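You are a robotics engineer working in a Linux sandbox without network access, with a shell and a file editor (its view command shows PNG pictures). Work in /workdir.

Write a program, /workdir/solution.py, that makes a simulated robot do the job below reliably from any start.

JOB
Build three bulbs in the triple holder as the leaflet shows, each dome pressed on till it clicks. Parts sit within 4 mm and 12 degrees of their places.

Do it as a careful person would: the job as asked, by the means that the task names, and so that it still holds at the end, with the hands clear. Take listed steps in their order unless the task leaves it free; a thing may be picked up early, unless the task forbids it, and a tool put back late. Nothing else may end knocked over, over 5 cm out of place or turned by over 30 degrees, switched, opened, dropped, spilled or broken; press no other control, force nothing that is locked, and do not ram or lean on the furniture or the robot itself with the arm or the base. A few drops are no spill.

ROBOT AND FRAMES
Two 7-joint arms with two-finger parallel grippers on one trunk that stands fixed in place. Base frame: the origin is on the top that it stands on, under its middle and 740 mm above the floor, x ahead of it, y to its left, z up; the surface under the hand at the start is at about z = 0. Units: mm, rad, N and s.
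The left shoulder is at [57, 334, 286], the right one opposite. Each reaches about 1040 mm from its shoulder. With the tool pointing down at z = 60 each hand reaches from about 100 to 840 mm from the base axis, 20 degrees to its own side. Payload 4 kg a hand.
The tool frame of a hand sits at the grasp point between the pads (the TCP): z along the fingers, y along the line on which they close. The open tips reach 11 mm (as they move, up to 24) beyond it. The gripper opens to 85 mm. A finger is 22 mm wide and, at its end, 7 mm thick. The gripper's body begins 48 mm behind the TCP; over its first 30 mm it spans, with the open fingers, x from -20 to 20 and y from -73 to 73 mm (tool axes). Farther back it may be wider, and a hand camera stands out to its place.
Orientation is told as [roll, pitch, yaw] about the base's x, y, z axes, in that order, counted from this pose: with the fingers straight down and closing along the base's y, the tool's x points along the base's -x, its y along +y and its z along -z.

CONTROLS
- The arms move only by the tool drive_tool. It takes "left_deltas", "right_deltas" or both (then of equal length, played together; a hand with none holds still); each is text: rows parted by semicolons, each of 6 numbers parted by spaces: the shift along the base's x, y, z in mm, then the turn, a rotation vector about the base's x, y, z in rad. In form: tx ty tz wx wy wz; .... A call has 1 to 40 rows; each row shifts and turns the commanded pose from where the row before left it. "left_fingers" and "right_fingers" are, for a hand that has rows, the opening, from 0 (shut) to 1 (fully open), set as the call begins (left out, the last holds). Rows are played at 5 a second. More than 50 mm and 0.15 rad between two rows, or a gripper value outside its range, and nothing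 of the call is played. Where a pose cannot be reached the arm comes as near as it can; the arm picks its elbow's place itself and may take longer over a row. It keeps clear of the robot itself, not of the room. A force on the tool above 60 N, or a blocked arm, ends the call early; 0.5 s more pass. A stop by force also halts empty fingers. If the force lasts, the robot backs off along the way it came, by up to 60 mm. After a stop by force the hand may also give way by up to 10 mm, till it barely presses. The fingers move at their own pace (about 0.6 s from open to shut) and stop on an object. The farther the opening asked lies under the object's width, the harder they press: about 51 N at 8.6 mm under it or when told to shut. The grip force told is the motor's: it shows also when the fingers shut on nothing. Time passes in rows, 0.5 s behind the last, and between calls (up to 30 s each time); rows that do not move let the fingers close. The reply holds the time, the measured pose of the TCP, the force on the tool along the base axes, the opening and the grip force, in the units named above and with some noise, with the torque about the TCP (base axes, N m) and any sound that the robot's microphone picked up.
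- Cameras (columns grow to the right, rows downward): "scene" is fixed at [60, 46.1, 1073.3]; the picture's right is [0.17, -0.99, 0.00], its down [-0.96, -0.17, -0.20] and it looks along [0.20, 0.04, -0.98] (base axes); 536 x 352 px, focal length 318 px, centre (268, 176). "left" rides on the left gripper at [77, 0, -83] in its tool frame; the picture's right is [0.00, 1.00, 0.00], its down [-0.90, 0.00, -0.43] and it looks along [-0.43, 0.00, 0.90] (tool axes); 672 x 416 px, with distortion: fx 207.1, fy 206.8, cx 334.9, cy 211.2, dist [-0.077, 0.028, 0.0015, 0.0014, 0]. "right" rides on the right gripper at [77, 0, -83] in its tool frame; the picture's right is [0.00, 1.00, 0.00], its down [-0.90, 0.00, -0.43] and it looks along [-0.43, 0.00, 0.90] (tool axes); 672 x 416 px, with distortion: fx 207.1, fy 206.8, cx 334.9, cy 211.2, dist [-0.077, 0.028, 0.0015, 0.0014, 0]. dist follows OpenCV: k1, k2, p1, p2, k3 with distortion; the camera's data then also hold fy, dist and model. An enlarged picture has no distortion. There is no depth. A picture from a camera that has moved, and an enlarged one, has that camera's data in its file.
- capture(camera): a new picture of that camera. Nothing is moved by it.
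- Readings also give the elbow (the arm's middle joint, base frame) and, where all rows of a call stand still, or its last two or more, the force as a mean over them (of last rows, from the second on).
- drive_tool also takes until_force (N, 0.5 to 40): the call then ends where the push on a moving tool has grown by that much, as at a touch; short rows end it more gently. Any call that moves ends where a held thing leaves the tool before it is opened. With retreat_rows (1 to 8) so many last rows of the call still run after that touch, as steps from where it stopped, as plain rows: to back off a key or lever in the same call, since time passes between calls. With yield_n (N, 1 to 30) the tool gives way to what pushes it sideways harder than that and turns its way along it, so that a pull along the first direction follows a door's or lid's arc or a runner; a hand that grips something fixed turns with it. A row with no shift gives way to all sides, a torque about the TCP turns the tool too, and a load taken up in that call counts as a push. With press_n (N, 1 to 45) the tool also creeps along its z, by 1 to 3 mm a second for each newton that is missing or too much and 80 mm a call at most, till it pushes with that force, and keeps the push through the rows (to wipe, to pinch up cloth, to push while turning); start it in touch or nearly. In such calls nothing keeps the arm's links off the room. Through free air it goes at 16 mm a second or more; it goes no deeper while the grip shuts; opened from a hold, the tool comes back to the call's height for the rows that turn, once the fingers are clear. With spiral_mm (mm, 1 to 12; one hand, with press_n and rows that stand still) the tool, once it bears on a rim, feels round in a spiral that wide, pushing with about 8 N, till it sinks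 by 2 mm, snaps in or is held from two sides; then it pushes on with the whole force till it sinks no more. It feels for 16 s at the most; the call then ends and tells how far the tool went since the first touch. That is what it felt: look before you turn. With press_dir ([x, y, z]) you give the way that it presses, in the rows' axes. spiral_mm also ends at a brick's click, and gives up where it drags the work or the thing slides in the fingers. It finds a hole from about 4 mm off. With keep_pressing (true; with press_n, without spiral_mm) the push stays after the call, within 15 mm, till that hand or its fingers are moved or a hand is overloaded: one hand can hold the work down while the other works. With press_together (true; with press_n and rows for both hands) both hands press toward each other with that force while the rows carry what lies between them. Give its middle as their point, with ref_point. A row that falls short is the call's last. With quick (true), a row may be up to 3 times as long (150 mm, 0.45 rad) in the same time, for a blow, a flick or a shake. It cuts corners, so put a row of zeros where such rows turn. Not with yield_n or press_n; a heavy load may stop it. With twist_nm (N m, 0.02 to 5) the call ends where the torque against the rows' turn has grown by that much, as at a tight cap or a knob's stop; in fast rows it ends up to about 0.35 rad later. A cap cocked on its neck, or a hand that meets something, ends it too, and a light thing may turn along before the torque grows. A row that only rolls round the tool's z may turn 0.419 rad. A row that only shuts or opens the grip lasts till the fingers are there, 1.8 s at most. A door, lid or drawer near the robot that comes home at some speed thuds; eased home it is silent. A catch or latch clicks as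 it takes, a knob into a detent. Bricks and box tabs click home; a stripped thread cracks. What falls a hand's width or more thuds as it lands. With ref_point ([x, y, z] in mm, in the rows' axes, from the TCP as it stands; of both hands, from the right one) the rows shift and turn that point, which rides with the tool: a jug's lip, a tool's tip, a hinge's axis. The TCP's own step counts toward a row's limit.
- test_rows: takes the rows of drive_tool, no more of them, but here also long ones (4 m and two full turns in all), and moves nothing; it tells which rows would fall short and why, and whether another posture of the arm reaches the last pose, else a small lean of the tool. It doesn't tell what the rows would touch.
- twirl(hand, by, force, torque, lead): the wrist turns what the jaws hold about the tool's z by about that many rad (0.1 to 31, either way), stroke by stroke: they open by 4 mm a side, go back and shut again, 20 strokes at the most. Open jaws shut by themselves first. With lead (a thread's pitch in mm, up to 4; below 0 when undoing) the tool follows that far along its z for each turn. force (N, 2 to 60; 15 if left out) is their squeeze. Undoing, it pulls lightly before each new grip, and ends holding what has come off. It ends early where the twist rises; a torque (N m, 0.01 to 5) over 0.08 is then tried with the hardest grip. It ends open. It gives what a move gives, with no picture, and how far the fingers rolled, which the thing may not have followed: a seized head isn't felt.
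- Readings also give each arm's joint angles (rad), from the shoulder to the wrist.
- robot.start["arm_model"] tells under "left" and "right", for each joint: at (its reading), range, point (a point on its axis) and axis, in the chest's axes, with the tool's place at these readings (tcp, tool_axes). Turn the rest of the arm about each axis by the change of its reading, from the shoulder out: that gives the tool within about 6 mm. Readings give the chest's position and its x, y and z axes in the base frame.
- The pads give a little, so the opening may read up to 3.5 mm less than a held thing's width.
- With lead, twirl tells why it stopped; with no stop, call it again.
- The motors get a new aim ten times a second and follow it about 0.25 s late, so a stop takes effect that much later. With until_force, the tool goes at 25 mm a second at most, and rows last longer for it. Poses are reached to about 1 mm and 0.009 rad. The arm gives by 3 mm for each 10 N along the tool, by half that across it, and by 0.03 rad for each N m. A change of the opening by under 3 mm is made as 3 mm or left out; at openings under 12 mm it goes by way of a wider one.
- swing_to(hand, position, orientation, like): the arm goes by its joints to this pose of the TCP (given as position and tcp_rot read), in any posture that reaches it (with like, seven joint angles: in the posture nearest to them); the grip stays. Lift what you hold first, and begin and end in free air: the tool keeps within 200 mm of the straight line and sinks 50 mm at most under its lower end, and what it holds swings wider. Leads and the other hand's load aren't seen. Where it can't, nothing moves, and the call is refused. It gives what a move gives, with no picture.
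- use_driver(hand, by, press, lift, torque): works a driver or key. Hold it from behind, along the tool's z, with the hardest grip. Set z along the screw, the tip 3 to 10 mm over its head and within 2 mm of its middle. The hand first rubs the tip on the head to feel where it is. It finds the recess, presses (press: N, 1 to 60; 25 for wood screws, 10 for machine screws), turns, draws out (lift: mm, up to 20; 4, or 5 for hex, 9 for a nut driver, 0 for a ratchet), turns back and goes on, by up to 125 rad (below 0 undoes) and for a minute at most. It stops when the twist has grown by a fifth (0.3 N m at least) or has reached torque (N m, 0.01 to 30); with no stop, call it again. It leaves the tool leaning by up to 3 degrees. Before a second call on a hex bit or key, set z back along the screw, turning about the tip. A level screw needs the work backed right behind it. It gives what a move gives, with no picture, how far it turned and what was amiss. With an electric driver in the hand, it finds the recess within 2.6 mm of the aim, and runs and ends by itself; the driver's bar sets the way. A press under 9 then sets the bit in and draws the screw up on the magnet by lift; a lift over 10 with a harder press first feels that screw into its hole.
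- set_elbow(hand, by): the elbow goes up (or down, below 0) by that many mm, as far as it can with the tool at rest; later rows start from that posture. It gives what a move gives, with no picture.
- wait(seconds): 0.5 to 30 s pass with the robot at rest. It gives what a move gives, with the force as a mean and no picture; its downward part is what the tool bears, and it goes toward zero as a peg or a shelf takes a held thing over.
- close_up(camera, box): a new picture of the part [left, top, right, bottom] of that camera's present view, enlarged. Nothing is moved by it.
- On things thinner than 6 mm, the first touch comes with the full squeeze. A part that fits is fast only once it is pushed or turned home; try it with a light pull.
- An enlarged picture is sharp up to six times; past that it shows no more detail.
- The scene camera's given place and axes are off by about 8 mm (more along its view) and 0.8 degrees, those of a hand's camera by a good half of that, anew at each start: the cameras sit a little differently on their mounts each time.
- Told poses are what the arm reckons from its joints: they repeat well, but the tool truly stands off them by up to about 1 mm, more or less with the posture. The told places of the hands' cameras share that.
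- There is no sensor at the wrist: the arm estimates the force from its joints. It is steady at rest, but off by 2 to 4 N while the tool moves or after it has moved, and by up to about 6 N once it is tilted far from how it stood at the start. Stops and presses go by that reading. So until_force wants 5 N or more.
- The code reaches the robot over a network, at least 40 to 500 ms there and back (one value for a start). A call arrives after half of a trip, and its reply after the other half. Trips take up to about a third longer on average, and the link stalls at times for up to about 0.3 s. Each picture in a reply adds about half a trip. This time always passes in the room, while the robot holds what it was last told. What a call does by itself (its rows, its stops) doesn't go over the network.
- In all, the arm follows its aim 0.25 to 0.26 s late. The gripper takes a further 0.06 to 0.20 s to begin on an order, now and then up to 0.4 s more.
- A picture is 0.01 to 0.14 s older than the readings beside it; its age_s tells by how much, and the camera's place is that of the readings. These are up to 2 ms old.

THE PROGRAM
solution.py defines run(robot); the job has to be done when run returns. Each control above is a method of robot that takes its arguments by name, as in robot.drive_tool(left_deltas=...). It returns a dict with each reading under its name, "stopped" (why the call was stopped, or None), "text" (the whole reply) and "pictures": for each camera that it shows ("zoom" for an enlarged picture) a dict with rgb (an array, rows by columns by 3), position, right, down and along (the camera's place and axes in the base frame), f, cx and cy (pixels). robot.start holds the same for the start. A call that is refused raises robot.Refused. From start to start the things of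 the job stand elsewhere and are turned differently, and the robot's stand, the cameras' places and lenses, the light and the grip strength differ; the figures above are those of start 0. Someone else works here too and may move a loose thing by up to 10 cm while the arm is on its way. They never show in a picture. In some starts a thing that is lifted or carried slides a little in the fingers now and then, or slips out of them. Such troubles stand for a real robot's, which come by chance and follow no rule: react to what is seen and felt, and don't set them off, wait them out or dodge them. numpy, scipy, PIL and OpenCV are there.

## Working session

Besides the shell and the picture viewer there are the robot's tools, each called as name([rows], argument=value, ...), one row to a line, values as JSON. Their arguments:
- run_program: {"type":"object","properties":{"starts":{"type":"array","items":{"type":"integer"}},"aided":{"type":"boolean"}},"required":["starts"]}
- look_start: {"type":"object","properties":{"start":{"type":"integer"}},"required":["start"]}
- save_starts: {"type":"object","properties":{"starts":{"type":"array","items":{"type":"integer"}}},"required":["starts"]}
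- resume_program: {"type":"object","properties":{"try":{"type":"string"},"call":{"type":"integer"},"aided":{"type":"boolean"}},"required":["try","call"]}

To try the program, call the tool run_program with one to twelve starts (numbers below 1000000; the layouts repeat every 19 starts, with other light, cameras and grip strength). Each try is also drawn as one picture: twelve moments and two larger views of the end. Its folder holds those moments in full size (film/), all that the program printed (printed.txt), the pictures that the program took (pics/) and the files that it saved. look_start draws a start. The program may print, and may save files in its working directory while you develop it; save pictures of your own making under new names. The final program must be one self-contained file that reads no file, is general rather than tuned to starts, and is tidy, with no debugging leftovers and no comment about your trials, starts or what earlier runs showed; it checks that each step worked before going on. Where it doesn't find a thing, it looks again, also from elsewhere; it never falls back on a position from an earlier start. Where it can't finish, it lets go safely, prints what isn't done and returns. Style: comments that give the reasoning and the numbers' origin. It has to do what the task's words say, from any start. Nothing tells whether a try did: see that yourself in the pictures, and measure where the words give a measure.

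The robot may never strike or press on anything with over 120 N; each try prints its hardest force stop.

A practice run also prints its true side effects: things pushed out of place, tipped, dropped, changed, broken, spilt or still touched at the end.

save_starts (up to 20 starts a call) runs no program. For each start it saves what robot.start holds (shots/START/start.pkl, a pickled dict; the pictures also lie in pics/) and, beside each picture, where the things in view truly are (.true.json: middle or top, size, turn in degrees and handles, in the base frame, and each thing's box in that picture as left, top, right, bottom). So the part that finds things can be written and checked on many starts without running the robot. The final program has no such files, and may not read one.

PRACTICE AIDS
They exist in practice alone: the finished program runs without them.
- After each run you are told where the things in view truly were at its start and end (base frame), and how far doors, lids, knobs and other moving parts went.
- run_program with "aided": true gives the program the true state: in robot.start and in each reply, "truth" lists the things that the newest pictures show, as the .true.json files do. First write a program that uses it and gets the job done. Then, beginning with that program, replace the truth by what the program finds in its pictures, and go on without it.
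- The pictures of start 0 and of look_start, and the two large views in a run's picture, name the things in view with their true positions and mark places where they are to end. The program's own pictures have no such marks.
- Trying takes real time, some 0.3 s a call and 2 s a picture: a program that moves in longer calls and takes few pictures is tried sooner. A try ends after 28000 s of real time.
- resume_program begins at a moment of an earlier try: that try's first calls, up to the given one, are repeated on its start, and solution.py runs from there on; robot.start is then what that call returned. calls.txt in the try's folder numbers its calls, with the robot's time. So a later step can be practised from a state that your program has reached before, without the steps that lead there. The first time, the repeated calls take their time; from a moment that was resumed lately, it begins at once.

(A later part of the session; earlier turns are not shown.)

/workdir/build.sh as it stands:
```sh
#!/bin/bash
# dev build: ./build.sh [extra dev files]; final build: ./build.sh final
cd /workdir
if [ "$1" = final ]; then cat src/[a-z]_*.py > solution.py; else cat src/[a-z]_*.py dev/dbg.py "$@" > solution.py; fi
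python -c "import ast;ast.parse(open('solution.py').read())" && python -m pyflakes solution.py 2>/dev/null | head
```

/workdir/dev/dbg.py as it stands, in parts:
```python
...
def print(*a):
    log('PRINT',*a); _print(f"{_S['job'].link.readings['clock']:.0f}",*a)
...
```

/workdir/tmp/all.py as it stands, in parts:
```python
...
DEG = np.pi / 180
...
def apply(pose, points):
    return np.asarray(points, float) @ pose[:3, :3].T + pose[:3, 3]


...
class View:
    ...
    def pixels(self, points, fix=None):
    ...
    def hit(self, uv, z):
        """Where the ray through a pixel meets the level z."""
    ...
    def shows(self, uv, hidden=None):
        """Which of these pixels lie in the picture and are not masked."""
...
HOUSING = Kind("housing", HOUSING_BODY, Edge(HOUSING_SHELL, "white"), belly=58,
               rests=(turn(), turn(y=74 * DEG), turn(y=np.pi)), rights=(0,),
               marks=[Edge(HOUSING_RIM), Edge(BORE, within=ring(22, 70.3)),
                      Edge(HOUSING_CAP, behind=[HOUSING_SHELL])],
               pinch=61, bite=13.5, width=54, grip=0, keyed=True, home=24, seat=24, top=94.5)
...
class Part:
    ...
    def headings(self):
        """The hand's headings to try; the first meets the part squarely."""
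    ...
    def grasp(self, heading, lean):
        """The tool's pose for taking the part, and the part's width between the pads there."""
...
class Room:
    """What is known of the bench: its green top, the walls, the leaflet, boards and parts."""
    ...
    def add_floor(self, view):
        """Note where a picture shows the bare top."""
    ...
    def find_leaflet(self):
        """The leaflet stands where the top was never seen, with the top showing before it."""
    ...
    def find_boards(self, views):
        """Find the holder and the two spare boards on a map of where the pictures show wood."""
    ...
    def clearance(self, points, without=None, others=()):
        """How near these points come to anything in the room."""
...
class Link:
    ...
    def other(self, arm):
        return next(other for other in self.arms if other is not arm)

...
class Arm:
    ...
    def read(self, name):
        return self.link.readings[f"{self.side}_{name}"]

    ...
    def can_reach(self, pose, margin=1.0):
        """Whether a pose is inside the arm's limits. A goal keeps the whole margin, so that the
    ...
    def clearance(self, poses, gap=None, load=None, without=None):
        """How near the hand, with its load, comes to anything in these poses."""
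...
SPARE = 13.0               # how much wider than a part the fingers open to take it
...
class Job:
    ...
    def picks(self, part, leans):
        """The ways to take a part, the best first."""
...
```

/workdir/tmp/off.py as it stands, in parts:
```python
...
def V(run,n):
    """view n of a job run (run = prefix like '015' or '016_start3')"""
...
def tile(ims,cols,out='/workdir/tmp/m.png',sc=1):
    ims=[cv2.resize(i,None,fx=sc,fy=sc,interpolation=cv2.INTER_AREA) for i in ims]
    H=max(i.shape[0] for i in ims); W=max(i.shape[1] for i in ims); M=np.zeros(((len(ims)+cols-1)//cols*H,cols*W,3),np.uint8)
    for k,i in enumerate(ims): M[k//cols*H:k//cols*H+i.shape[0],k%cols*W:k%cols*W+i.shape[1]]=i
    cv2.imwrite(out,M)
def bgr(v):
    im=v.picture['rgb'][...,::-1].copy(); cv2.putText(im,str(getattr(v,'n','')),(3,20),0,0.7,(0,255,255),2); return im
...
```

```bash
cd /workdir && cat > tmp/t20.py <<'E'
exec(open('/workdir/tmp/off.py').read())
run='026_start42'
room=Room(); VV=[]
for n in range(18):
    v=V(run,n); VV.append(v); room.add_floor(v)
print([v.arm.cast for v in VV[:2]])
print(room.find_leaflet(), room.leaflet)
tile([bgr(v) for v in VV[:12]],4,sc=0.6)
g=(room.green*255).astype(np.uint8)[::-1,::-1]; cv2.imwrite('/workdir/tmp/g.png',cv2.resize(g,None,fx=2,fy=2,interpolation=0))
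if room.leaflet: print(room.find_boards(VV),room.boards)
E
python tmp/t20.py
```

```text
[array([ 0.14, -0.31]), array([ 0.03, -0.07])]
True Solid(x=np.float64(612.0), y=np.float64(-88.0), yaw=np.float64(-1.5533430342749532), a=210.0, b=96.5, margin=5, top=270.0, bottom=0, taper=0.3574074074074074)
False []
```

View /workdir/tmp/m.png

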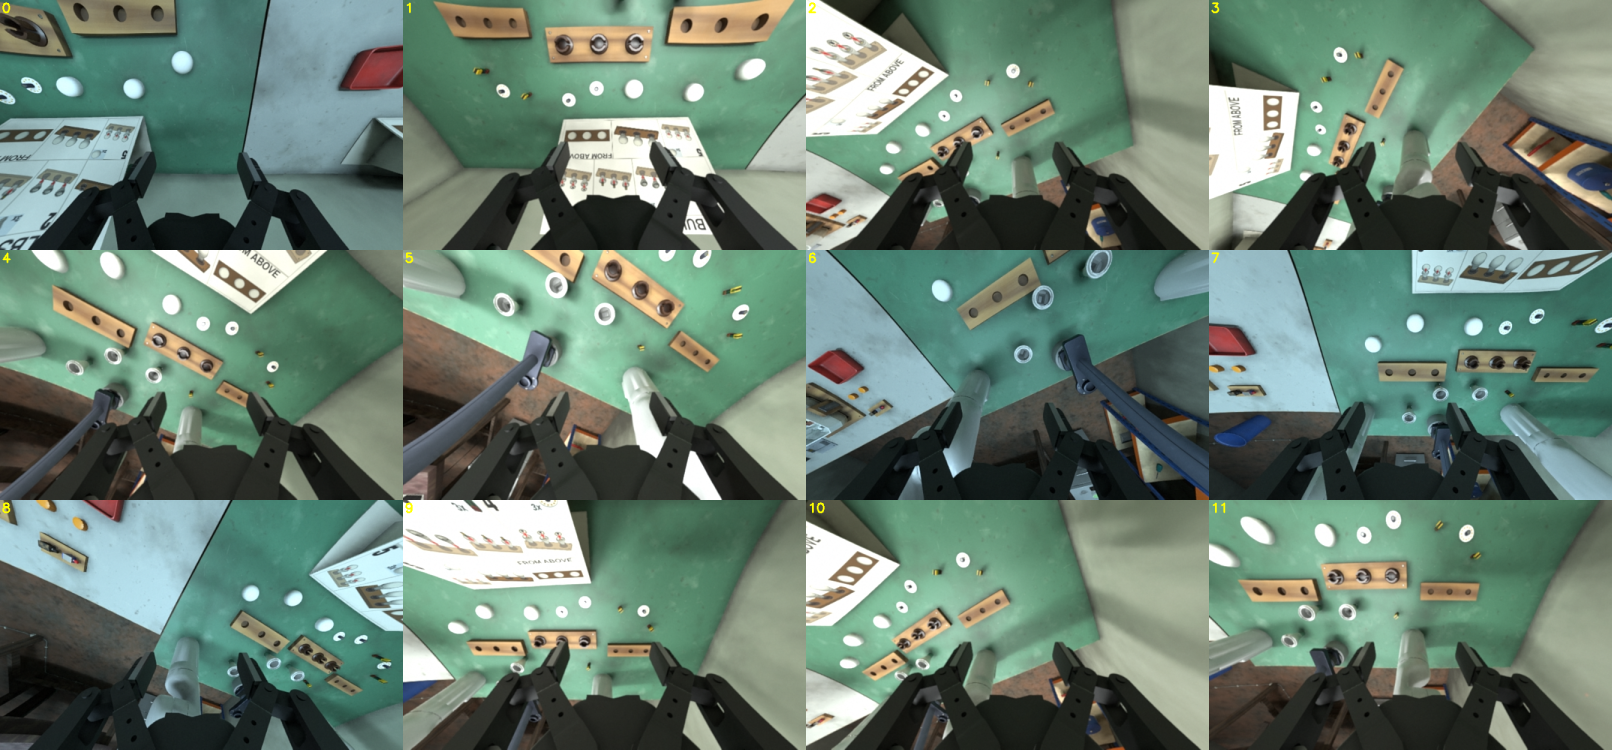

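```bash
cd /workdir && grep -n "drive_tool" runs/026_start43/calls.txt | sed -n 95,110p | cut -c1-300; grep -B3 -A2 "'fingers': 0.16" runs/02[0-9]_*/log.txt | grep -B3 -A2 -E "g (10.8|12.8|14.4) " | cut -c1-220
```

```text
167:167 250.1 s drive_tool
168:168 251.8 s drive_tool
169:169 253.2 s drive_tool
171:171 255.9 s drive_tool
172:172 258.9 s drive_tool
174:174 260.8 s drive_tool
175:175 261.6 s drive_tool
176:176 262.5 s drive_tool
177:177 263.4 s drive_tool
178:178 266.9 s drive_tool
179:179 267.9 s drive_tool
180:180 269.6 s drive_tool
182:182 272.2 s drive_tool
186:186 278.4 s drive_tool
189:189 281.6 s drive_tool
192:192 283.8 s drive_tool
runs/022_start23/log.txt-  354.0     . drive r 1  [300.6, -174.0, 152.2] F [-1.0, -0.5, 0.0] g 10.1 q3 -0.759 ez 692   
runs/022_start23/log.txt-  357.6     . drive r 14 {'until_force': 10} [300.3, -174.3, 111.6] F [-1.2, -1.1, 0.2] g 10.1 q3 -0.663 ez 679   
runs/022_start23/log.txt-  357.6     -> True  cpu0.0
runs/022_start23/log.txt:  359.9   . drive r 3 {'fingers': 0.16} [300.1, -174.4, 111.5] F [-1.4, 0.4, 0.4] g 14.4 q3 -0.667 ez 679   
runs/022_start23/log.txt-  361.9   . drive r 6  [300.7, -174.0, 151.4] F [-0.7, -1.5, -0.7] g 14.4 q3 -0.787 ez 691   
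runs/022_start23/log.txt-  361.9 finish driver
--
--
runs/023_start26/log.txt-  382.8     . drive r 1  [298.6, -214.9, 151.7] F [1.4, 0.2, 0.6] g 9.9 q3 -0.305 ez 701   
runs/023_start26/log.txt-  386.4     . drive r 14 {'until_force': 10} [298.7, -215.4, 113.4] F [1.5, 0.6, 1.7] g 9.9 q3 -0.271 ez 692   
runs/023_start26/log.txt-  386.4     -> True  cpu0.0
runs/023_start26/log.txt:  388.4   . drive r 3 {'fingers': 0.16} [298.7, -215.3, 112.5] F [1.4, 0.3, 0.9] g 12.8 q3 -0.272 ez 692   
runs/023_start26/log.txt-  390.4   . drive r 6  [298.6, -214.8, 153.7] F [1.7, 1.0, 0.5] g 12.8 q3 -0.307 ez 702   
runs/023_start26/log.txt-  390.4 finish driver
--
--
runs/023_start28/log.txt-  282.3     . drive r 1  [395.7, -184.7, 142.5] F [-0.1, -0.4, 1.5] g 10.0 q3 0.442 ez 678   
runs/023_start28/log.txt-  285.7     . drive r 14 {'until_force': 10} [397.0, -184.6, 105.6] F [-1.1, -3.5, 9.9] g 10.0 q3 0.403 ez 664   
runs/023_start28/log.txt-  285.7     -> True  cpu0.0
runs/023_start28/log.txt:  289.2   . drive r 3 {'fingers': 0.16} [396.7, -184.7, 105.7] F [-1.1, -1.0, 0.9] g 10.8 q3 0.401 ez 664   
runs/023_start28/log.txt-  291.1   . drive r 6  [396.0, -184.3, 142.7] F [-0.6, -0.2, -1.4] g 11.2 q3 0.438 ez 678   
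runs/023_start28/log.txt-  291.1 finish driver
```

```bash
cd /workdir && cat > solution.py <<'E'
def run(robot):
    print(robot.start['text'])
    r=robot.drive_tool(right_deltas="0 0 0 0 0 0;0 0 0 0 0 0;0 0 0 0 0 0",right_fingers=13.5/85)
    print(r['text'])
    r=robot.drive_tool(right_deltas="0 0 10 0 0 0;0 0 10 0 0 0;0 0 10 0 0 0;0 0 10 0 0 0")
    print(r['right_finger_gap'],r['right_position'])
    Z="0 0 0 0 0 0"
    for g in (0,2,5,8,10,12,13,14.5,11,13.5,9.9,12.5,9.9,13.5,9.9,14,9.9,15):
        out=[]
        r=robot.drive_tool(right_deltas=Z,right_fingers=g/85)
        print(g,r['right_finger_gap'],r['clock'])
E
```

```text
(no output)
```

resume_program(try="026_start43", call=178)

```text
start 43: the program ran to its end; ended at 292 s after 20 calls; force stops 1, the hardest at 60 N; side effects: none; picture: runs/027_start43/film.png
truly, at the start (base frame, mm): bulb housing middle [482.0, 253.0, 35.0], turned 3.0 degrees; lamp driver middle [416.0, -355.0, 19.0], turned -82.0 degrees; diode plate middle [399.0, -116.0, 8.0], turned 102.0 degrees; bulb housing middle [232.0, -5.0, 35.0], turned 10.0 degrees; lamp driver middle [354.0, -468.0, 19.0], turned -12.0 degrees; diode plate middle [323.0, -307.0, 8.0], turned 160.0 degrees; bulb housing middle [130.0, -51.0, 35.0], turned 160.0 degrees; diode plate middle [108.0, -216.0, 8.0], turned -58.0 degrees; bulb dome middle [456.0, -195.0, 16.0], turned 84.0 degrees; bulb dome middle [445.0, -34.0, 16.0], turned -171.0 degrees; bulb dome middle [430.0, 421.0, 16.0], turned 86.0 degrees; leaflet middle [611.0, -189.0, 133.0], turned -92.0 degrees; housing board middle [260.0, 220.0, 11.0], turned -90.0 degrees; driver board block middle [250.0, -350.0, 9.0], turned -90.0 degrees
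truly, at the end (base frame, mm): bulb housing middle [300.0, 15.0, 59.0], turned -90.0 degrees; lamp driver middle [416.0, -355.0, 19.0], turned -82.0 degrees; diode plate middle [399.0, -116.0, 8.0], turned 102.0 degrees; bulb housing middle [300.0, -75.0, 59.0], turned 90.0 degrees; lamp driver middle [300.0, -165.0, 69.0], turned 89.0 degrees; diode plate middle [323.0, -307.0, 8.0], turned 160.0 degrees; bulb housing middle [300.0, -165.0, 59.0], turned -91.0 degrees; diode plate middle [108.0, -216.0, 8.0], turned -58.0 degrees; bulb dome middle [456.0, -195.0, 16.0], turned 84.0 degrees; bulb dome middle [445.0, -34.0, 16.0], turned -171.0 degrees; bulb dome middle [430.0, 421.0, 16.0], turned 86.0 degrees; driver board block middle [250.0, -350.0, 9.0], turned -90.0 degrees; leaflet middle [611.0, -189.0, 133.0], turned -92.0 degrees; housing board middle [260.0, 220.0, 11.0], turned -90.0 degrees
clock: 266.9
left_position: [215.9, 597.4, 410.8]
left_tcp_rot: [-0.004, -0.009, -2.096]
left_ft_force: [0.1, -0.4, -0.7]
left_wrist_torque: [0.0, -0.12, 0.0]
left_finger_gap: 66.7
left_finger_force: 0.1
left_joint angles: [-0.813, -0.01, 0.229, 1.538, 0.005, 1.623, -0.002]
left_elbow: [54.1, 331.9, 707.0]
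right_position: [299.7, -166.1, 110.4]
right_tcp_rot: [0.002, 0.004, -1.567]
right_ft_force: [0.9, -1.6, -0.6]
right_wrist_torque: [0.35, 0.06, 0.19]
right_finger_gap: 9.9
right_finger_force: 37.4
right_joint angles: [0.188, 0.351, -0.504, 2.274, 0.305, 0.576, 0.651]
right_elbow: [200.0, -310.0, 682.0]
right joints allow a turn about the tool's z of: [5.585, -3.665]
chest position: [0.0, -0.1, 286.0]
chest axes: [[1.0, 0.0, 0.0], [0.0, 1.0, 0.0], [0.0, 0.0, 1.0]]
clock: 267.9
left_position: [215.8, 597.4, 410.8]
left_tcp_rot: [-0.004, -0.009, -2.096]
left_ft_force: [0.3, -0.8, -0.7]
left_mean force: [0.17, -0.41, -0.57]
left_wrist_torque: [0.04, -0.11, 0.0]
left_finger_gap: 66.7
left_finger_force: 0.0
left_joint angles: [-0.813, -0.01, 0.229, 1.538, 0.005, 1.623, -0.002]
left_elbow: [54.1, 331.9, 707.0]
right_position: [300.0, -165.8, 113.3]
right_tcp_rot: [0.005, -0.007, -1.567]
right_ft_force: [0.1, -0.7, 0.9]
right_mean force: [0.42, -1.76, 2.45]
right_wrist_torque: [0.27, -0.18, 0.04]
right_finger_gap: 18.8
right_finger_force: 0.0
right_joint angles: [0.202, 0.344, -0.499, 2.269, 0.311, 0.592, 0.635]
right_elbow: [196.8, -308.1, 683.2]
right joints allow a turn about the tool's z of: [5.585, -3.665]
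chest position: [0.0, -0.1, 286.0]
chest axes: [[1.0, 0.0, 0.0], [0.0, 1.0, 0.0], [0.0, 0.0, 1.0]]
stops so far: 1, the hardest at 60 N
stopped in row 1 (right hand): the force on the tool passed its limit at 60 N (the readings are from after the stop); the commanded pose is now the measured one
18.8 [299.9, -166.1, 152.5]
0 0.0 270.5
2 2.0 271.9
5 6.1 273.4
8 8.1 274.8
10 9.9 276.3
12 12.8 277.7
13 12.8 278.5
14.5 12.8 279.4
11 10.7 280.8
13.5 13.9 282.1
9.9 9.9 283.2
12.5 12.8 284.6
9.9 9.9 285.9
13.5 13.9 287.3
9.9 9.9 288.3
14 13.9 289.5
9.9 9.9 290.6
15 14.8 291.6
```

```bash
cd /workdir && cat > solution.py <<'E'
def run(robot):
    Z="0 0 0 0 0 0"
    r=robot.drive_tool(right_deltas=";".join([Z]*3),right_fingers=14.5/85)
    print(r['clock'],r['right_finger_gap'],r['right_position'],r['right_ft_force'],r['right_finger_force'],r['stopped'])
    r=robot.drive_tool(right_deltas="0 0 10 0 0 0;0 0 10 0 0 0;0 0 10 0 0 0;0 0 10 0 0 0")
    print(r['right_finger_gap'],r['right_position'])
E
```

```text
(no output)
```

resume_program(try="026_start43", call=178)

```text
start 43: the program ran to its end; ended at 270 s after 2 calls; force stops 1, the hardest at 60 N; side effects: none; picture: runs/028_start43/film.png
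truly, at the start (base frame, mm): bulb housing middle [482.0, 253.0, 35.0], turned 3.0 degrees; lamp driver middle [416.0, -355.0, 19.0], turned -82.0 degrees; diode plate middle [399.0, -116.0, 8.0], turned 102.0 degrees; bulb housing middle [232.0, -5.0, 35.0], turned 10.0 degrees; lamp driver middle [354.0, -468.0, 19.0], turned -12.0 degrees; diode plate middle [323.0, -307.0, 8.0], turned 160.0 degrees; bulb housing middle [130.0, -51.0, 35.0], turned 160.0 degrees; diode plate middle [108.0, -216.0, 8.0], turned -58.0 degrees; bulb dome middle [456.0, -195.0, 16.0], turned 84.0 degrees; bulb dome middle [445.0, -34.0, 16.0], turned -171.0 degrees; bulb dome middle [430.0, 421.0, 16.0], turned 86.0 degrees; leaflet middle [611.0, -189.0, 133.0], turned -92.0 degrees; housing board middle [260.0, 220.0, 11.0], turned -90.0 degrees; driver board block middle [250.0, -350.0, 9.0], turned -90.0 degrees
truly, at the end (base frame, mm): bulb housing middle [300.0, 15.0, 59.0], turned -90.0 degrees; lamp driver middle [416.0, -355.0, 19.0], turned -82.0 degrees; diode plate middle [399.0, -116.0, 8.0], turned 102.0 degrees; bulb housing middle [300.0, -75.0, 59.0], turned 90.0 degrees; lamp driver middle [300.0, -165.0, 69.0], turned 90.0 degrees; diode plate middle [323.0, -307.0, 8.0], turned 160.0 degrees; bulb housing middle [300.0, -165.0, 59.0], turned -91.0 degrees; diode plate middle [108.0, -216.0, 8.0], turned -58.0 degrees; bulb dome middle [456.0, -195.0, 16.0], turned 84.0 degrees; bulb dome middle [445.0, -34.0, 16.0], turned -171.0 degrees; bulb dome middle [430.0, 421.0, 16.0], turned 86.0 degrees; driver board block middle [250.0, -350.0, 9.0], turned -90.0 degrees; leaflet middle [611.0, -189.0, 133.0], turned -92.0 degrees; housing board middle [260.0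, 220.0, 11.0], turned -90.0 degrees
267.9 18.8 [300.2, -165.6, 113.5] [-0.7, -0.8, 2.1] 0.0 stopped in row 2 (right hand): the force on the tool passed its limit at 60 N (the readings are from after the stop); the commanded pose is now the measured one
18.8 [299.9, -166.4, 152.5]
```

```bash
cd /workdir && cat > solution.py <<'E'
def run(robot):
    Z="0 0 0 0 0 0"
    def show(t,r): print(t,r['clock'],r['right_finger_gap'],r['right_position'],r['right_ft_force'],r['right_finger_force'],r['stopped'])
    show('up',robot.drive_tool(right_deltas="0 0 1.5 0 0 0;0 0 1.5 0 0 0"))
    show('open',robot.drive_tool(right_deltas="0 0 0.05 0 0 0",right_fingers=13.5/85))
    show('w',robot.drive_tool(right_deltas="0 0 0.05 0 0 0"))
    show('w',robot.drive_tool(right_deltas="0 0 0.05 0 0 0"))
    show('17',robot.drive_tool(right_deltas=Z,right_fingers=17/85))
    show('20',robot.drive_tool(right_deltas=Z,right_fingers=20.5/85))
    show('24',robot.drive_tool(right_deltas=Z,right_fingers=24/85))
    show('13',robot.drive_tool(right_deltas=Z,right_fingers=13/85))
    r=robot.drive_tool(right_deltas="0 0 10 0 0 0;0 0 10 0 0 0;0 0 10 0 0 0;0 0 10 0 0 0")
    for g in (9.9,13.5,9.9,12,9.9,16,0,13.5):
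        show(g,robot.drive_tool(right_deltas="0 0 0.05 0 0 0",right_fingers=g/85))
        show('   ',robot.drive_tool(right_deltas="0 0 0.05 0 0 0"))
E
```

```text
(no output)
```

resume_program(try="026_start43", call=178)

```text
start 43: the program ran to its end; ended at 294 s after 25 calls; force stops 0; side effects: none; picture: runs/029_start43/film.png
truly, at the start (base frame, mm): bulb housing middle [482.0, 253.0, 35.0], turned 3.0 degrees; lamp driver middle [416.0, -355.0, 19.0], turned -82.0 degrees; diode plate middle [399.0, -116.0, 8.0], turned 102.0 degrees; bulb housing middle [232.0, -5.0, 35.0], turned 10.0 degrees; lamp driver middle [354.0, -468.0, 19.0], turned -12.0 degrees; diode plate middle [323.0, -307.0, 8.0], turned 160.0 degrees; bulb housing middle [130.0, -51.0, 35.0], turned 160.0 degrees; diode plate middle [108.0, -216.0, 8.0], turned -58.0 degrees; bulb dome middle [456.0, -195.0, 16.0], turned 84.0 degrees; bulb dome middle [445.0, -34.0, 16.0], turned -171.0 degrees; bulb dome middle [430.0, 421.0, 16.0], turned 86.0 degrees; leaflet middle [611.0, -189.0, 133.0], turned -92.0 degrees; housing board middle [260.0, 220.0, 11.0], turned -90.0 degrees; driver board block middle [250.0, -350.0, 9.0], turned -90.0 degrees
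truly, at the end (base frame, mm): bulb housing middle [300.0, 15.0, 59.0], turned -90.0 degrees; lamp driver middle [416.0, -355.0, 19.0], turned -82.0 degrees; diode plate middle [399.0, -116.0, 8.0], turned 102.0 degrees; bulb housing middle [300.0, -75.0, 59.0], turned 90.0 degrees; lamp driver middle [300.0, -165.0, 69.0], turned 89.0 degrees; diode plate middle [323.0, -307.0, 8.0], turned 160.0 degrees; bulb housing middle [300.0, -165.0, 59.0], turned -91.0 degrees; diode plate middle [108.0, -216.0, 8.0], turned -58.0 degrees; bulb dome middle [456.0, -195.0, 16.0], turned 84.0 degrees; bulb dome middle [445.0, -34.0, 16.0], turned -171.0 degrees; bulb dome middle [430.0, 421.0, 16.0], turned 86.0 degrees; driver board block middle [250.0, -350.0, 9.0], turned -90.0 degrees; leaflet middle [611.0, -189.0, 133.0], turned -92.0 degrees; housing board middle [260.0, 220.0, 11.0], turned -90.0 degrees
up 267.9 9.9 [300.2, -166.0, 113.9] [0.0, -2.1, -0.8] 36.6 None
open 269.2 13.9 [300.1, -165.9, 113.7] [-0.7, -1.6, 0.1] 0.1 None
w 270.1 13.9 [300.2, -165.9, 113.8] [-0.6, -1.6, 0.1] 0.0 None
w 270.9 13.9 [300.2, -165.9, 113.8] [-0.6, -1.3, 0.0] 0.1 None
17 272.3 16.8 [300.2, -165.9, 113.9] [-0.4, -1.4, 0.7] 0.0 None
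20 273.2 20.9 [300.2, -165.9, 114.0] [-0.4, -1.7, 0.5] 0.1 None
24 274.6 23.2 [300.2, -165.8, 114.2] [-0.4, -1.5, 0.1] 0.1 None
13 275.7 13.3 [300.2, -165.8, 114.1] [-0.3, -0.8, 0.0] 0.0 None
9.9 278.5 8.7 [299.4, -165.6, 154.2] [0.3, -1.2, -0.5] 0.1 None
    279.4 8.7 [299.4, -165.6, 154.2] [0.6, -1.4, -0.4] 0.1 None
13.5 280.5 13.9 [299.8, -165.6, 154.2] [1.0, -0.7, -0.3] 0.1 None
    281.4 13.9 [299.9, -165.6, 154.2] [0.7, -0.7, 0.0] 0.1 None
9.9 282.4 9.6 [299.9, -165.6, 154.2] [0.9, -0.7, -0.5] 0.1 None
    283.3 9.6 [299.9, -165.6, 154.2] [0.8, -0.7, -0.3] 0.0 None
12 284.7 12.8 [300.0, -165.5, 155.2] [1.1, -0.7, -0.9] 0.2 None
    285.6 12.8 [300.0, -165.5, 155.2] [0.8, -0.5, -0.8] 0.1 None
9.9 286.9 9.6 [300.0, -165.5, 155.2] [0.9, -0.5, -0.8] 0.2 None
    287.8 9.6 [300.0, -165.5, 155.2] [0.8, -0.6, -0.6] 0.0 None
16 288.9 15.7 [300.0, -165.5, 155.2] [0.9, -0.4, -1.1] 0.1 None
    289.7 15.7 [300.0, -165.5, 155.2] [1.0, -0.5, -0.8] 0.0 None
0 290.8 0.0 [300.0, -165.5, 155.2] [1.0, -0.3, -0.9] 30.0 None
    291.7 0.0 [300.0, -165.5, 155.2] [0.9, -0.6, -1.0] 29.8 None
13.5 292.8 13.9 [300.0, -165.5, 155.2] [0.8, -0.4, -0.9] 0.1 None
    293.6 13.9 [300.0, -165.5, 155.2] [1.1, -0.4, -1.0] 0.0 None
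```

```bash
cd /workdir && ./build.sh; cat tmp/dry.py; cat > tmp/t21.py <<'E'
exec(open('/workdir/tmp/off.py').read())
v=V('026_start28',27)
job=Job.__new__(Job); job.room=v.room; job.link=v.arm.link; job.arms=job.link.arms; job.filled=[0,0,0]; job.chance=np.random.default_rng(0)
for a in job.arms: a.holder=v.room.holder
job.link.other(v.arm).parked=True
part=[p for p in job.room.parts if p.kind is HOUSING and not p.upright][0]
print(part.pose, job.room.boards)
for heading in part.headings():
    for lean in np.arange(-60,70,15):
        pose,width=part.grasp(heading,lean*DEG)
        print(f'{heading/DEG:.0f} {lean} w{width:.0f}',[ (a.can_reach(pose),round(a.clearance([pose],width+SPARE,without=part),1)) for a in job.arms],end=' | ')
    print()
print(len(job.picks(part,np.arange(-60,70,7.5)*DEG)))
tile([bgr(v),bgr(V('026_start28',28))],2)
E
python tmp/t21.py | sed 's/np.float64//g; s/np.True_/T/g; s/np.False_/F/g; s/False/F/g'
```

```text
exec(open('/workdir/tmp/off.py').read())
def world(s):
    room,Vs=survey(s); room.find_leaflet(); room.find_boards(Vs)
    job=Job.__new__(Job); job.room=room; job.link=Vs[-1].arm.link; job.arms=job.link.arms; job.filled=[0,0,0]; job.searches=0; job.chance=np.random.default_rng(0)
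    for a in job.arms: a.room=room; a.holder=room.holder; a.parked=False
    for name,x,y,yaw in truth(s):
        for k,n in NAME.items():
            if n==name: p=Part(KN[k],shift(x,y)@turn(z=yaw*DEG)); p.oriented=True; room.parts.append(p)
    return job
if __name__=='__main__':
  for s in map(int,sys.argv[1:]):
    job=world(s); room=job.room; out=[]; t=time.time()
    for kind in KINDS:
        while job.open_sockets(kind):
            job.search=lambda *k:None
            try: part,socket=job.next_pair(kind)
            except Trouble: out.append('MISSING'); job.filled=[KINDS.index(kind)+1]*3; break
            pl=next(job.plans(part,socket),None); tag=f'{kind.name[:2]}'
            if pl is None: out.append(f'{tag}{part.middle[:2].round()}NONE')
            else:
                (arm,h,w,hh),tg=pl; lean=hh.lean
                out.append(f'{tag}:{arm.side[0]}'+('' if tg is not None else f'>stage{part.middle[:2].round()}l{lean/DEG:.0f}w{w:.0f}'))
                if tg is not None: socket=tg
            room.parts.remove(part); job.filled[socket]+=1; room.built[socket]=kind.top
    print(s,room.holder[:2,3].round(),round(bearing(room.holder[:2,0])/DEG),' '.join(out),round(time.time()-t),flush=True)
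[[  0.25  -0.42   0.87 131.12]
 [  0.12   0.91   0.41 -95.59]
 [ -0.96   0.     0.28  10.57]
 [  0.     0.     0.     1.  ]] [Solid(x=(336.0), y=(-124.0), yaw=(2.3561944901923453), a=134.65, b=39.7, margin=2, top=18.0, bottom=0.0, taper=0.0), Solid(x=(100.0), y=(56.0), yaw=(2.3561944901923453), a=120.0, b=35.0, margin=2, top=22.0, bottom=0.0, taper=0.0), Solid(x=(492.0), y=(-352.0), yaw=(2.3387411976724017), a=95.0, b=28.0, margin=2, top=18.0, bottom=0.0, taper=0.0)]
25 -60 w54 [(T, (-25.9)), (T, (-25.9))] | 25 -45 w54 [(T, (-10.2)), (T, (-10.2))] | 25 -30 w54 [(T, (-9.4)), (T, (-9.4))] | 25 -15 w54 [(T, (-8.6)), (T, (-8.6))] | 25 0 w54 [(T, (-9.4)), (T, (-9.4))] | 25 15 w54 [(T, (-11.4)), (F, (-11.4))] | 25 30 w54 [(T, (-11.7)), (F, (-11.7))] | 25 45 w54 [(T, (-10.4)), (F, (-10.4))] | 25 60 w54 [(T, (-11.0)), (F, (-11.0))] | 
40 -60 w54 [(T, (-25.9)), (T, (-25.9))] | 40 -45 w54 [(T, (-10.4)), (T, (-10.4))] | 40 -30 w54 [(T, (-11.7)), (T, (-11.7))] | 40 -15 w54 [(T, (-11.5)), (T, (-11.5))] | 40 0 w54 [(T, (-9.5)), (T, (-9.5))] | 40 15 w54 [(T, (-8.6)), (F, (-8.6))] | 40 30 w54 [(T, (-6.2)), (F, (-6.2))] | 40 45 w54 [(T, (-8.2)), (F, (-8.2))] | 40 60 w54 [(T, (-7.7)), (F, (-7.7))] | 
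55 -60 w51 [(T, (-25.6)), (T, (-25.6))] | 55 -45 w51 [(T, (-5.6)), (T, (-5.6))] | 55 -30 w51 [(T, (-5.8)), (T, (-5.8))] | 55 -15 w51 [(T, (-8.4)), (T, (-8.4))] | 55 0 w51 [(T, (-9.7)), (T, (-9.7))] | 55 15 w51 [(T, (-6.0)), (F, (-6.0))] | 55 30 w51 [(T, (-5.7)), (F, (-5.7))] | 55 45 w51 [(T, (-39.1)), (F, (-39.1))] | 55 60 w51 [(T, (-43.6)), (F, (-43.6))] | 
175 -60 w51 [(T, (-39.9)), (T, (-39.9))] | 175 -45 w51 [(T, (-38.9)), (T, (-38.9))] | 175 -30 w51 [(T, (-28.0)), (T, (-28.0))] | 175 -15 w51 [(T, (-4.9)), (T, (-4.9))] | 175 0 w51 [(T, (-6.1)), (T, (-6.1))] | 175 15 w51 [(T, (-6.0)), (T, (-6.0))] | 175 30 w51 [(T, (-1.5)), (T, (-1.5))] | 175 45 w51 [(T, (-2.1)), (T, (-2.1))] | 175 60 w51 [(T, (-5.6)), (T, (-5.6))] | 
190 -60 w54 [(T, (-25.9)), (T, (-25.9))] | 190 -45 w54 [(T, (-19.5)), (F, (-18.1))] | 190 -30 w54 [(T, (-8.7)), (F, (-8.7))] | 190 -15 w54 [(T, (-10.5)), (T, (-10.5))] | 190 0 w54 [(T, (-9.5)), (T, (-9.5))] | 190 15 w54 [(T, (-7.5)), (T, (-7.5))] | 190 30 w54 [(T, (-6.2)), (T, (-6.2))] | 190 45 w54 [(T, (-5.4)), (T, (-5.4))] | 190 60 w54 [(T, (-6.7)), (F, (-6.7))] | 
205 -60 w54 [(T, (-25.9)), (F, (-25.9))] | 205 -45 w54 [(T, (-10.4)), (F, (-10.4))] | 205 -30 w54 [(T, (-11.7)), (F, (-11.7))] | 205 -15 w54 [(T, (-11.4)), (F, (-11.4))] | 205 0 w54 [(T, (-9.4)), (T, (-9.4))] | 205 15 w54 [(T, (-8.6)), (T, (-8.6))] | 205 30 w54 [(T, (-9.4)), (F, (-9.4))] | 205 45 w54 [(T, (-10.2)), (F, (-10.2))] | 205 60 w54 [(T, (-10.1)), (F, (-10.1))] | 
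220 -60 w54 [(T, (-25.9)), (F, (-25.9))] | 220 -45 w54 [(T, (-8.2)), (F, (-8.2))] | 220 -30 w54 [(T, (-6.2)), (F, (-6.2))] | 220 -15 w54 [(T, (-8.6)), (F, (-8.6))] | 220 0 w54 [(T, (-9.5)), (F, (-9.5))] | 220 15 w54 [(T, (-11.5)), (F, (-11.5))] | 220 30 w54 [(T, (-11.7)), (F, (-11.7))] | 220 45 w54 [(T, (-10.4)), (F, (-10.4))] | 220 60 w54 [(T, (-11.0)), (F, (-11.0))] | 
235 -60 w51 [(T, (-43.6)), (F, (-43.6))] | 235 -45 w51 [(T, (-39.1)), (F, (-39.1))] | 235 -30 w51 [(T, (-5.7)), (F, (-5.7))] | 235 -15 w51 [(T, (-6.0)), (F, (-6.0))] | 235 0 w51 [(T, (-9.7)), (F, (-9.7))] | 235 15 w51 [(T, (-8.4)), (F, (-8.4))] | 235 30 w51 [(T, (-5.8)), (F, (-5.8))] | 235 45 w51 [(T, (-5.6)), (F, (-5.6))] | 235 60 w51 [(T, (-17.1)), (F, (-17.1))] | 
355 -60 w51 [(T, (-37.1)), (T, (-37.1))] | 355 -45 w51 [(T, (-15.7)), (T, (-15.7))] | 355 -30 w51 [(T, (-1.5)), (T, (-1.5))] | 355 -15 w51 [(T, (-6.0)), (T, (-6.0))] | 355 0 w51 [(T, (-6.1)), (T, (-6.1))] | 355 15 w51 [(T, (-4.9)), (T, (-4.9))] | 355 30 w51 [(T, (-8.9)), (T, (-5.8))] | 355 45 w51 [(T, (-29.9)), (T, (-29.6))] | 355 60 w51 [(T, (-39.9)), (T, (-39.9))] | 
370 -60 w54 [(T, (-28.4)), (T, (-28.4))] | 370 -45 w54 [(T, (-16.0)), (T, (-16.0))] | 370 -30 w54 [(T, (-6.2)), (T, (-6.2))] | 370 -15 w54 [(T, (-7.5)), (T, (-7.5))] | 370 0 w54 [(T, (-9.5)), (T, (-9.5))] | 370 15 w54 [(T, (-10.5)), (T, (-10.5))] | 370 30 w54 [(T, (-8.7)), (F, (-8.7))] | 370 45 w54 [(T, (-19.5)), (F, (-18.1))] | 370 60 w54 [(T, (-18.6)), (T, (-17.2))] | 
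0
```

View /workdir/tmp/m.png

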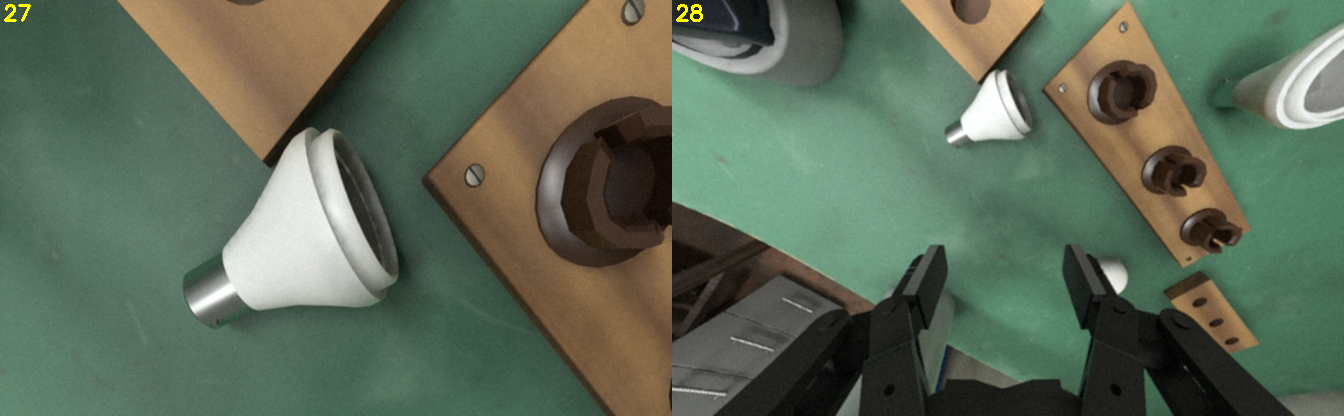

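```bash
cd /workdir && grep -H "PRINT" runs/01[789]_*/log.txt runs/02[0-6]_*/log.txt | grep -v "All three" | sed -E 's#runs/##; s#/log.txt: *# #; s/PRINT Trying again: //' | awk '{t=$2; $2=""; k=$0; if(k!=p) print t,$0; p=k}' | cut -c1-130; python tmp/sum.py 026 | cut -c1-400
```

```text
494.1 017_start0  a dome has moved.
222.3 017_start3  a housing is not where it was.
367.3 017_start3  a driver is not where it was.
654.9 017_start3  a dome has moved.
476.6 018_start27  a diode plate is not in its place.
520.3 018_start27  no free way for the right arm.
520.3 018_start27  PRINT Stopped: no free way for the right arm.
520.3 018_start27  PRINT The right hand stays where it is: no free way for the right arm.
302.5 018_start34  the left arm fell 27 mm short.
460.3 018_start34  a driver has moved.
921.9 018_start34  PRINT Stopped: a driver can't be brought to its socket.
598.7 018_start36  no free way for the right arm.
605.7 018_start36  PRINT Stopped: no free way for the right arm.
605.7 018_start36  PRINT The right hand stays where it is: no free way for the right arm.
266.8 020_start46  the housing does not go in.
281.8 020_start46  a housing is not in its place.
475.2 020_start46  a driver is not where it was.
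253.2 020_start53  a housing has moved.
460.7 020_start53  PRINT Stopped: a housing can't be brought to its socket. Not fitted: 1 of the housings, 3 of the drivers, 3 of 
181.5 022_start53  a housing is not where it was.
303.5 023_start28  a driver is not in its place.
341.9 023_start28  the seat does not show.
368.6 023_start28  a driver is not in its place.
391.3 023_start28  the seat does not show.
418.0 023_start28  a driver is not in its place.
429.8 023_start28  a driver is not where it was.
472.5 023_start28  the fingers did not get a driver.
589.0 023_start28  the seat does not show.
620.4 023_start28  a driver is not in its place.
692.5 023_start28  the seat does not show.
719.5 023_start28  a driver is not in its place.
744.3 023_start28  the seat does not show.
776.6 023_start28  a driver is not in its place.
809.5 023_start28  the seat does not show.
838.2 023_start28  PRINT Stopped: a driver is not in its place. Not fitted: 1 of the drivers, 3 of the diode plates, 3 of the dome
262.8 023_start29  a housing is not where it was.
303.2 023_start29  the part slipped from the fingers.
321.3 023_start29  the right arm was stopped: stopped in row 3 (left hand): the held thing left the tool; the commanded pose is no
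389.5 023_start29  no housing was found.
400.4 023_start29  a housing is not in its place.
458.3 023_start29  no housing was found.
467.3 023_start29  a housing is not in its place.
545.3 023_start29  no housing was found.
556.2 023_start29  a housing is not in its place.
609.8 023_start29  no housing was found.
624.7 023_start29  a housing is not in its place.
696.1 023_start29  no housing was found.
708.7 023_start29  a housing is not in its place.
767.4 023_start29  no housing was found.
778.6 023_start29  PRINT Stopped: a housing is not in its place. Not fitted: 1 of the housings, 3 of the drivers, 3 of the diode p
768.4 023_start32  the diode plate does not go in.
786.3 023_start32  a diode plate is not in its place.
194.7 023_start35  a housing has moved.
473.7 023_start37  the part slipped from the fingers.
478.3 023_start37  a diode plate is not in its place.
128.8 026_start28  the fingers did not get a housing.
153.3 026_start28  no way to take a housing.
363.6 026_start28  PRINT Stopped: no way to take a housing. Not fitted: 1 of the housings, 3 of the drivers, 3 of the diode plates
215.2 026_start29  a housing has moved.
105.2 026_start42  PRINT Stopped: the leaflet or the holder was not found. Not fitted: 3 of the housings, 3 of the drivers, 3 of t
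267.9 026_start43  the right arm was stopped: stopped in row 1 (right hand): the force on the tool passed its limit at 60 N (the r
026_start28  122 ho r [the fingers did not get a housing.] RECOVER SEARCH [no way to take a housing.] RECOVER [no way to take a housing.] RECOVER  | 221 ho l held[0.1, -0.1, 67.0] s0.90 dz+0.1 ok [no way to take a housing.] RECOVER [no way to take a housing.] RECOVER [no way to take a housing.] RECOVER [no way to take a housing.] RECOVER [no way to take a housing.] RECOVER [no way to take a housin
026_start29  215 ho l [a housing has moved.] RECOVER SEARCH  | 285 ho LYING0.28 l l38 SET_DOWN  | 399 ho l l-22 SET_DOWN  | 521 dr r l22 SET_DOWN  | 619 dr r l-7 SET_DOWN 
026_start38 
026_start39  250 ho r l-22 SET_DOWN  | 417 dr r SET_DOWN 
026_start40  363 dr r l-30 SET_DOWN 
026_start41  450 di r SET_DOWN  | 664 do r SET_DOWN 
026_start42 
026_start43  247 dr r held[1.1, -0.5, 54.5] s0.89 dz-1.0 [the right arm was stopped: stopped in row 1 (right hand): the force on the tool passed its limit at 60 N (the readings are from after the stop); the commanded pose is now the measured one.] RECOVER ok  | 329 dr r l-38 SET_DOWN  | 498 di r l-30 SET_DOWN 
```

```bash
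cd /workdir && ls shots | wc -l; ls shots/0 shots/0/pics; cat > tmp/t22.py <<'E'
exec(open('/workdir/tmp/off.py').read())
seen=set()
for R in sorted(glob.glob('/workdir/runs/01[6-9]_*')+glob.glob('/workdir/runs/02[0-6]_*')):
    run=os.path.basename(R); s=run.split('start')[1]
    if s in seen or not os.path.exists(R+'/v008.pkl'): continue
    seen.add(s); out=[]
    VV=[V(run,n) for n in range(9)]
    try: hold=V(run,12).room.holder
    except Exception: hold=None
    for side,ns in (('left',(0,6,7,8)),('right',(1,2,3,4,5))):
        v=VV[ns[0]]; g=v.green>0.9
        wood=[]
        for n in ns:
            w=VV[n]; m=(w.wood>0.9)&(w.hit((336,208),0)[2]<1)
            if hold is not None:
                uv=w.pixels(apply(hold,[[x,y,18] for x in (-128,-45,45,128) for y in (-30,0,30)])); ok=w.shows(uv)
                if ok.sum()>6: wood.append(np.median(w.rgb[uv[ok,1].astype(int),uv[ok,0].astype(int)],0))
        wd=np.median(wood,0) if wood else np.zeros(3)
        out.append(f"{v.arm.cast.round(2)} tab {np.median(v.rgb[g],0).round()} wood {wd.round()} rud {(wd[0]-.6*wd[1])/40:.2f} {(wd[0]-.6*wd[1]*np.exp(-v.arm.cast[0]))/40:.2f}")
    print(s,' | '.join(out),flush=True)
E
python tmp/t22.py
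```

```text
19
shots/0:
pics
start.pkl

shots/0/pics:
000_left.json
000_left.png
000_left.true.json
000_right.json
000_right.png
000_right.true.json
000_scene.json
000_scene.png
000_scene.true.json
0 [-0.04  0.03] tab [ 80. 111.  88.] wood [149. 111.  79.] rud 2.06 1.99 | [ 0.02 -0.05] tab [ 74. 107.  87.] wood [170. 138. 100.] rud 2.19 2.22
3 [-0.04  0.06] tab [ 79. 111.  84.] wood [148. 117.  82.] rud 1.95 1.88 | [-0.  0.] tab [62. 90. 70.] wood [144. 116.  82.] rud 1.86 1.86
6 [ 0.01 -0.04] tab [64. 95. 75.] wood [138. 110.  77.] rud 1.79 1.81 | [-0.02  0.  ] tab [ 82. 118.  92.] wood [178. 144. 102.] rud 2.27 2.24
27 [-0.03  0.03] tab [ 72. 104.  79.] wood [136. 102.  72.] rud 1.87 1.82 | [-0.05  0.05] tab [ 85. 119.  91.] wood [173. 130.  92.] rud 2.38 2.27
34 [-0.02 -0.03] tab [ 79. 113.  92.] wood [145. 114.  82.] rud 1.92 1.88 | [ 0.   -0.06] tab [ 85. 123. 102.] wood [180. 150. 111.] rud 2.25 2.26
36 [-0.03  0.05] tab [ 77. 109.  83.] wood [142. 106.  72.] rud 1.94 1.89 | [-0.03  0.07] tab [ 77. 110.  82.] wood [146. 114.  78.] rud 1.93 1.87
46 [ 0.02 -0.03] tab [ 67. 102.  79.] wood [146. 121.  85.] rud 1.84 1.88 | [-0.01  0.02] tab [63. 93. 69.] wood [150. 126.  86.] rud 1.87 1.86
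53 [ 0.01 -0.08] tab [ 70. 104.  86.] wood [146. 120.  90.] rud 1.83 1.85 | [ 0.05 -0.13] tab [63. 97. 81.] wood [126. 103.  77.] rud 1.60 1.68
55 [-0.01 -0.03] tab [ 80. 115.  92.] wood [141. 112.  80.] rud 1.85 1.84 | [-0.   -0.01] tab [ 72. 105.  82.] wood [166. 134.  92.] rud 2.13 2.13
21 [-0.04  0.04] tab [ 83. 116.  90.] wood [152. 116.  80.] rud 2.04 1.97 | [0.01 0.01] tab [ 88. 129.  98.] wood [199. 159. 116.] rud 2.59 2.60
23 [-0.   -0.01] tab [ 75. 111.  86.] wood [146. 113.  78.] rud 1.94 1.94 | [0.   0.01] tab [ 70. 103.  79.] wood [156. 125.  87.] rud 2.03 2.03
24 [-0.04  0.04] tab [ 78. 110.  84.] wood [156. 122.  85.] rud 2.08 2.01 | [ 0.03 -0.04] tab [ 76. 116.  90.] wood [161. 134.  96.] rud 2.02 2.07
20 [-0.03 -0.  ] tab [ 75. 107.  85.] wood [152. 121.  85.] rud 1.98 1.93 | [-0.02  0.08] tab [65. 93. 67.] wood [138. 109.  76.] rud 1.80 1.77
26 [-0.04  0.08] tab [70. 98. 73.] wood [128.  99.  68.] rud 1.71 1.65 | [ 0.01 -0.  ] tab [ 77. 114.  88.] wood [158. 128.  88.] rud 2.03 2.05
28 [-0.03  0.02] tab [ 80. 114.  89.] wood [168. 136. 104.] rud 2.15 2.10 | [ 0.02 -0.05] tab [ 79. 118.  94.] wood [166. 135.  94.] rud 2.14 2.18
29 [ 0.04 -0.09] tab [ 67. 105.  84.] wood [130. 108.  78.] rud 1.62 1.69 | [ 0.04 -0.09] tab [62. 96. 78.] wood [132. 110.  80.] rud 1.65 1.72
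30 [-0.02  0.02] tab [68. 98. 75.] wood [149. 114.  76.] rud 2.01 1.98 | [-0.06  0.15] tab [ 76. 102.  73.] wood [166. 122.  80.] rud 2.33 2.20
31 [-0.03  0.03] tab [69. 99. 76.] wood [131. 100.  68.] rud 1.78 1.74 | [ 0.   -0.01] tab [65. 96. 75.] wood [158. 127.  90.] rud 2.04 2.05
32 [-0.01 -0.  ] tab [ 74. 108.  84.] wood [152. 120.  82.] rud 1.98 1.97 | [-0.01  0.02] tab [ 69. 100.  76.] wood [156. 122.  84.] rud 2.08 2.07
33 [-0.01  0.  ] tab [ 76. 111.  86.] wood [139. 108.  78.] rud 1.86 1.85 | [-0.    0.03] tab [68. 99. 75.] wood [163. 129.  89.] rud 2.14 2.13
35 [-0.   -0.03] tab [ 75. 109.  88.] wood [148. 116.  82.] rud 1.97 1.96 | [ 0.01 -0.02] tab [ 79. 117.  91.] wood [152. 124.  90.] rud 1.92 1.94
37 [-0.01 -0.01] tab [ 78. 115.  89.] wood [149. 118.  80.] rud 1.95 1.94 | [-0.   -0.01] tab [ 73. 107.  84.] wood [135. 112.  79.] rud 1.69 1.69
38 [ 0.02 -0.06] tab [62. 92. 75.] wood [130. 102.  71.] rud 1.71 1.74 | [ 0.01 -0.03] tab [66. 98. 76.] wood [156. 135. 100.] rud 1.88 1.90
39 [-0.   -0.01] tab [ 83. 121.  95.] wood [150. 118.  86.] rud 1.97 1.96 | [ 0.03 -0.04] tab [ 70. 105.  82.] wood [149. 119.  87.] rud 1.94 2.00
40 [-0.02 -0.01] tab [ 70. 102.  81.] wood [153. 116.  82.] rud 2.09 2.06 | [ 0.03 -0.05] tab [63. 96. 75.] wood [149. 123.  87.] rud 1.88 1.93
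41 [-0.03  0.05] tab [ 83. 117.  89.] wood [152. 125.  84.] rud 1.93 1.87 | [ 0.11 -0.16] tab [58. 96. 78.] wood [150. 132.  94.] rud 1.78 1.99
42 [ 0.14 -0.31] tab [ 67. 118. 106.] wood [0. 0. 0.] rud 0.00 0.00 | [ 0.03 -0.07] tab [ 92. 139. 111.] wood [0. 0. 0.] rud 0.00 0.00
43 [-0.13  0.27] tab [ 82. 101.  68.] wood [173. 112.  66.] rud 2.64 2.41 | [ 0.01 -0.02] tab [ 77. 114.  89.] wood [168. 140. 100.] rud 2.09 2.11
```

save_starts(starts=[5000,5001,5002,5003,5004,5005,5006,5007,5008,5009,5010,5011,5012,5013,5014,5015,5016,5017,5018,5019])

```text
shots/5000: start.pkl, pics/000_scene.true.json, pics/000_right.true.json, pics/000_left.true.json
shots/5001: start.pkl, pics/000_scene.true.json, pics/000_right.true.json, pics/000_left.true.json
shots/5002: start.pkl, pics/000_scene.true.json, pics/000_right.true.json, pics/000_left.true.json
shots/5003: start.pkl, pics/000_scene.true.json, pics/000_right.true.json, pics/000_left.true.json
shots/5004: start.pkl, pics/000_scene.true.json, pics/000_right.true.json, pics/000_left.true.json
shots/5005: start.pkl, pics/000_scene.true.json, pics/000_right.true.json, pics/000_left.true.json
shots/5006: start.pkl, pics/000_scene.true.json, pics/000_right.true.json, pics/000_left.true.json
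shots/5007: start.pkl, pics/000_scene.true.json, pics/000_right.true.json, pics/000_left.true.json
shots/5008: start.pkl, pics/000_scene.true.json, pics/000_right.true.json, pics/000_left.true.json
shots/5009: start.pkl, pics/000_scene.true.json, pics/000_right.true.json, pics/000_left.true.json
shots/5010: start.pkl, pics/000_scene.true.json, pics/000_right.true.json, pics/000_left.true.json
shots/5011: start.pkl, pics/000_scene.true.json, pics/000_right.true.json, pics/000_left.true.json
shots/5012: start.pkl, pics/000_scene.true.json, pics/000_right.true.json, pics/000_left.true.json
shots/5013: start.pkl, pics/000_scene.true.json, pics/000_right.true.json, pics/000_left.true.json
shots/5014: start.pkl, pics/000_scene.true.json, pics/000_right.true.json, pics/000_left.true.json
shots/5015: start.pkl, pics/000_scene.true.json, pics/000_right.true.json, pics/000_left.true.json
shots/5016: start.pkl, pics/000_scene.true.json, pics/000_right.true.json, pics/000_left.true.json
shots/5017: start.pkl, pics/000_scene.true.json, pics/000_right.true.json, pics/000_left.true.json
shots/5018: start.pkl, pics/000_scene.true.json, pics/000_right.true.json, pics/000_left.true.json
shots/5019: start.pkl, pics/000_scene.true.json, pics/000_right.true.json, pics/000_left.true.json
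```

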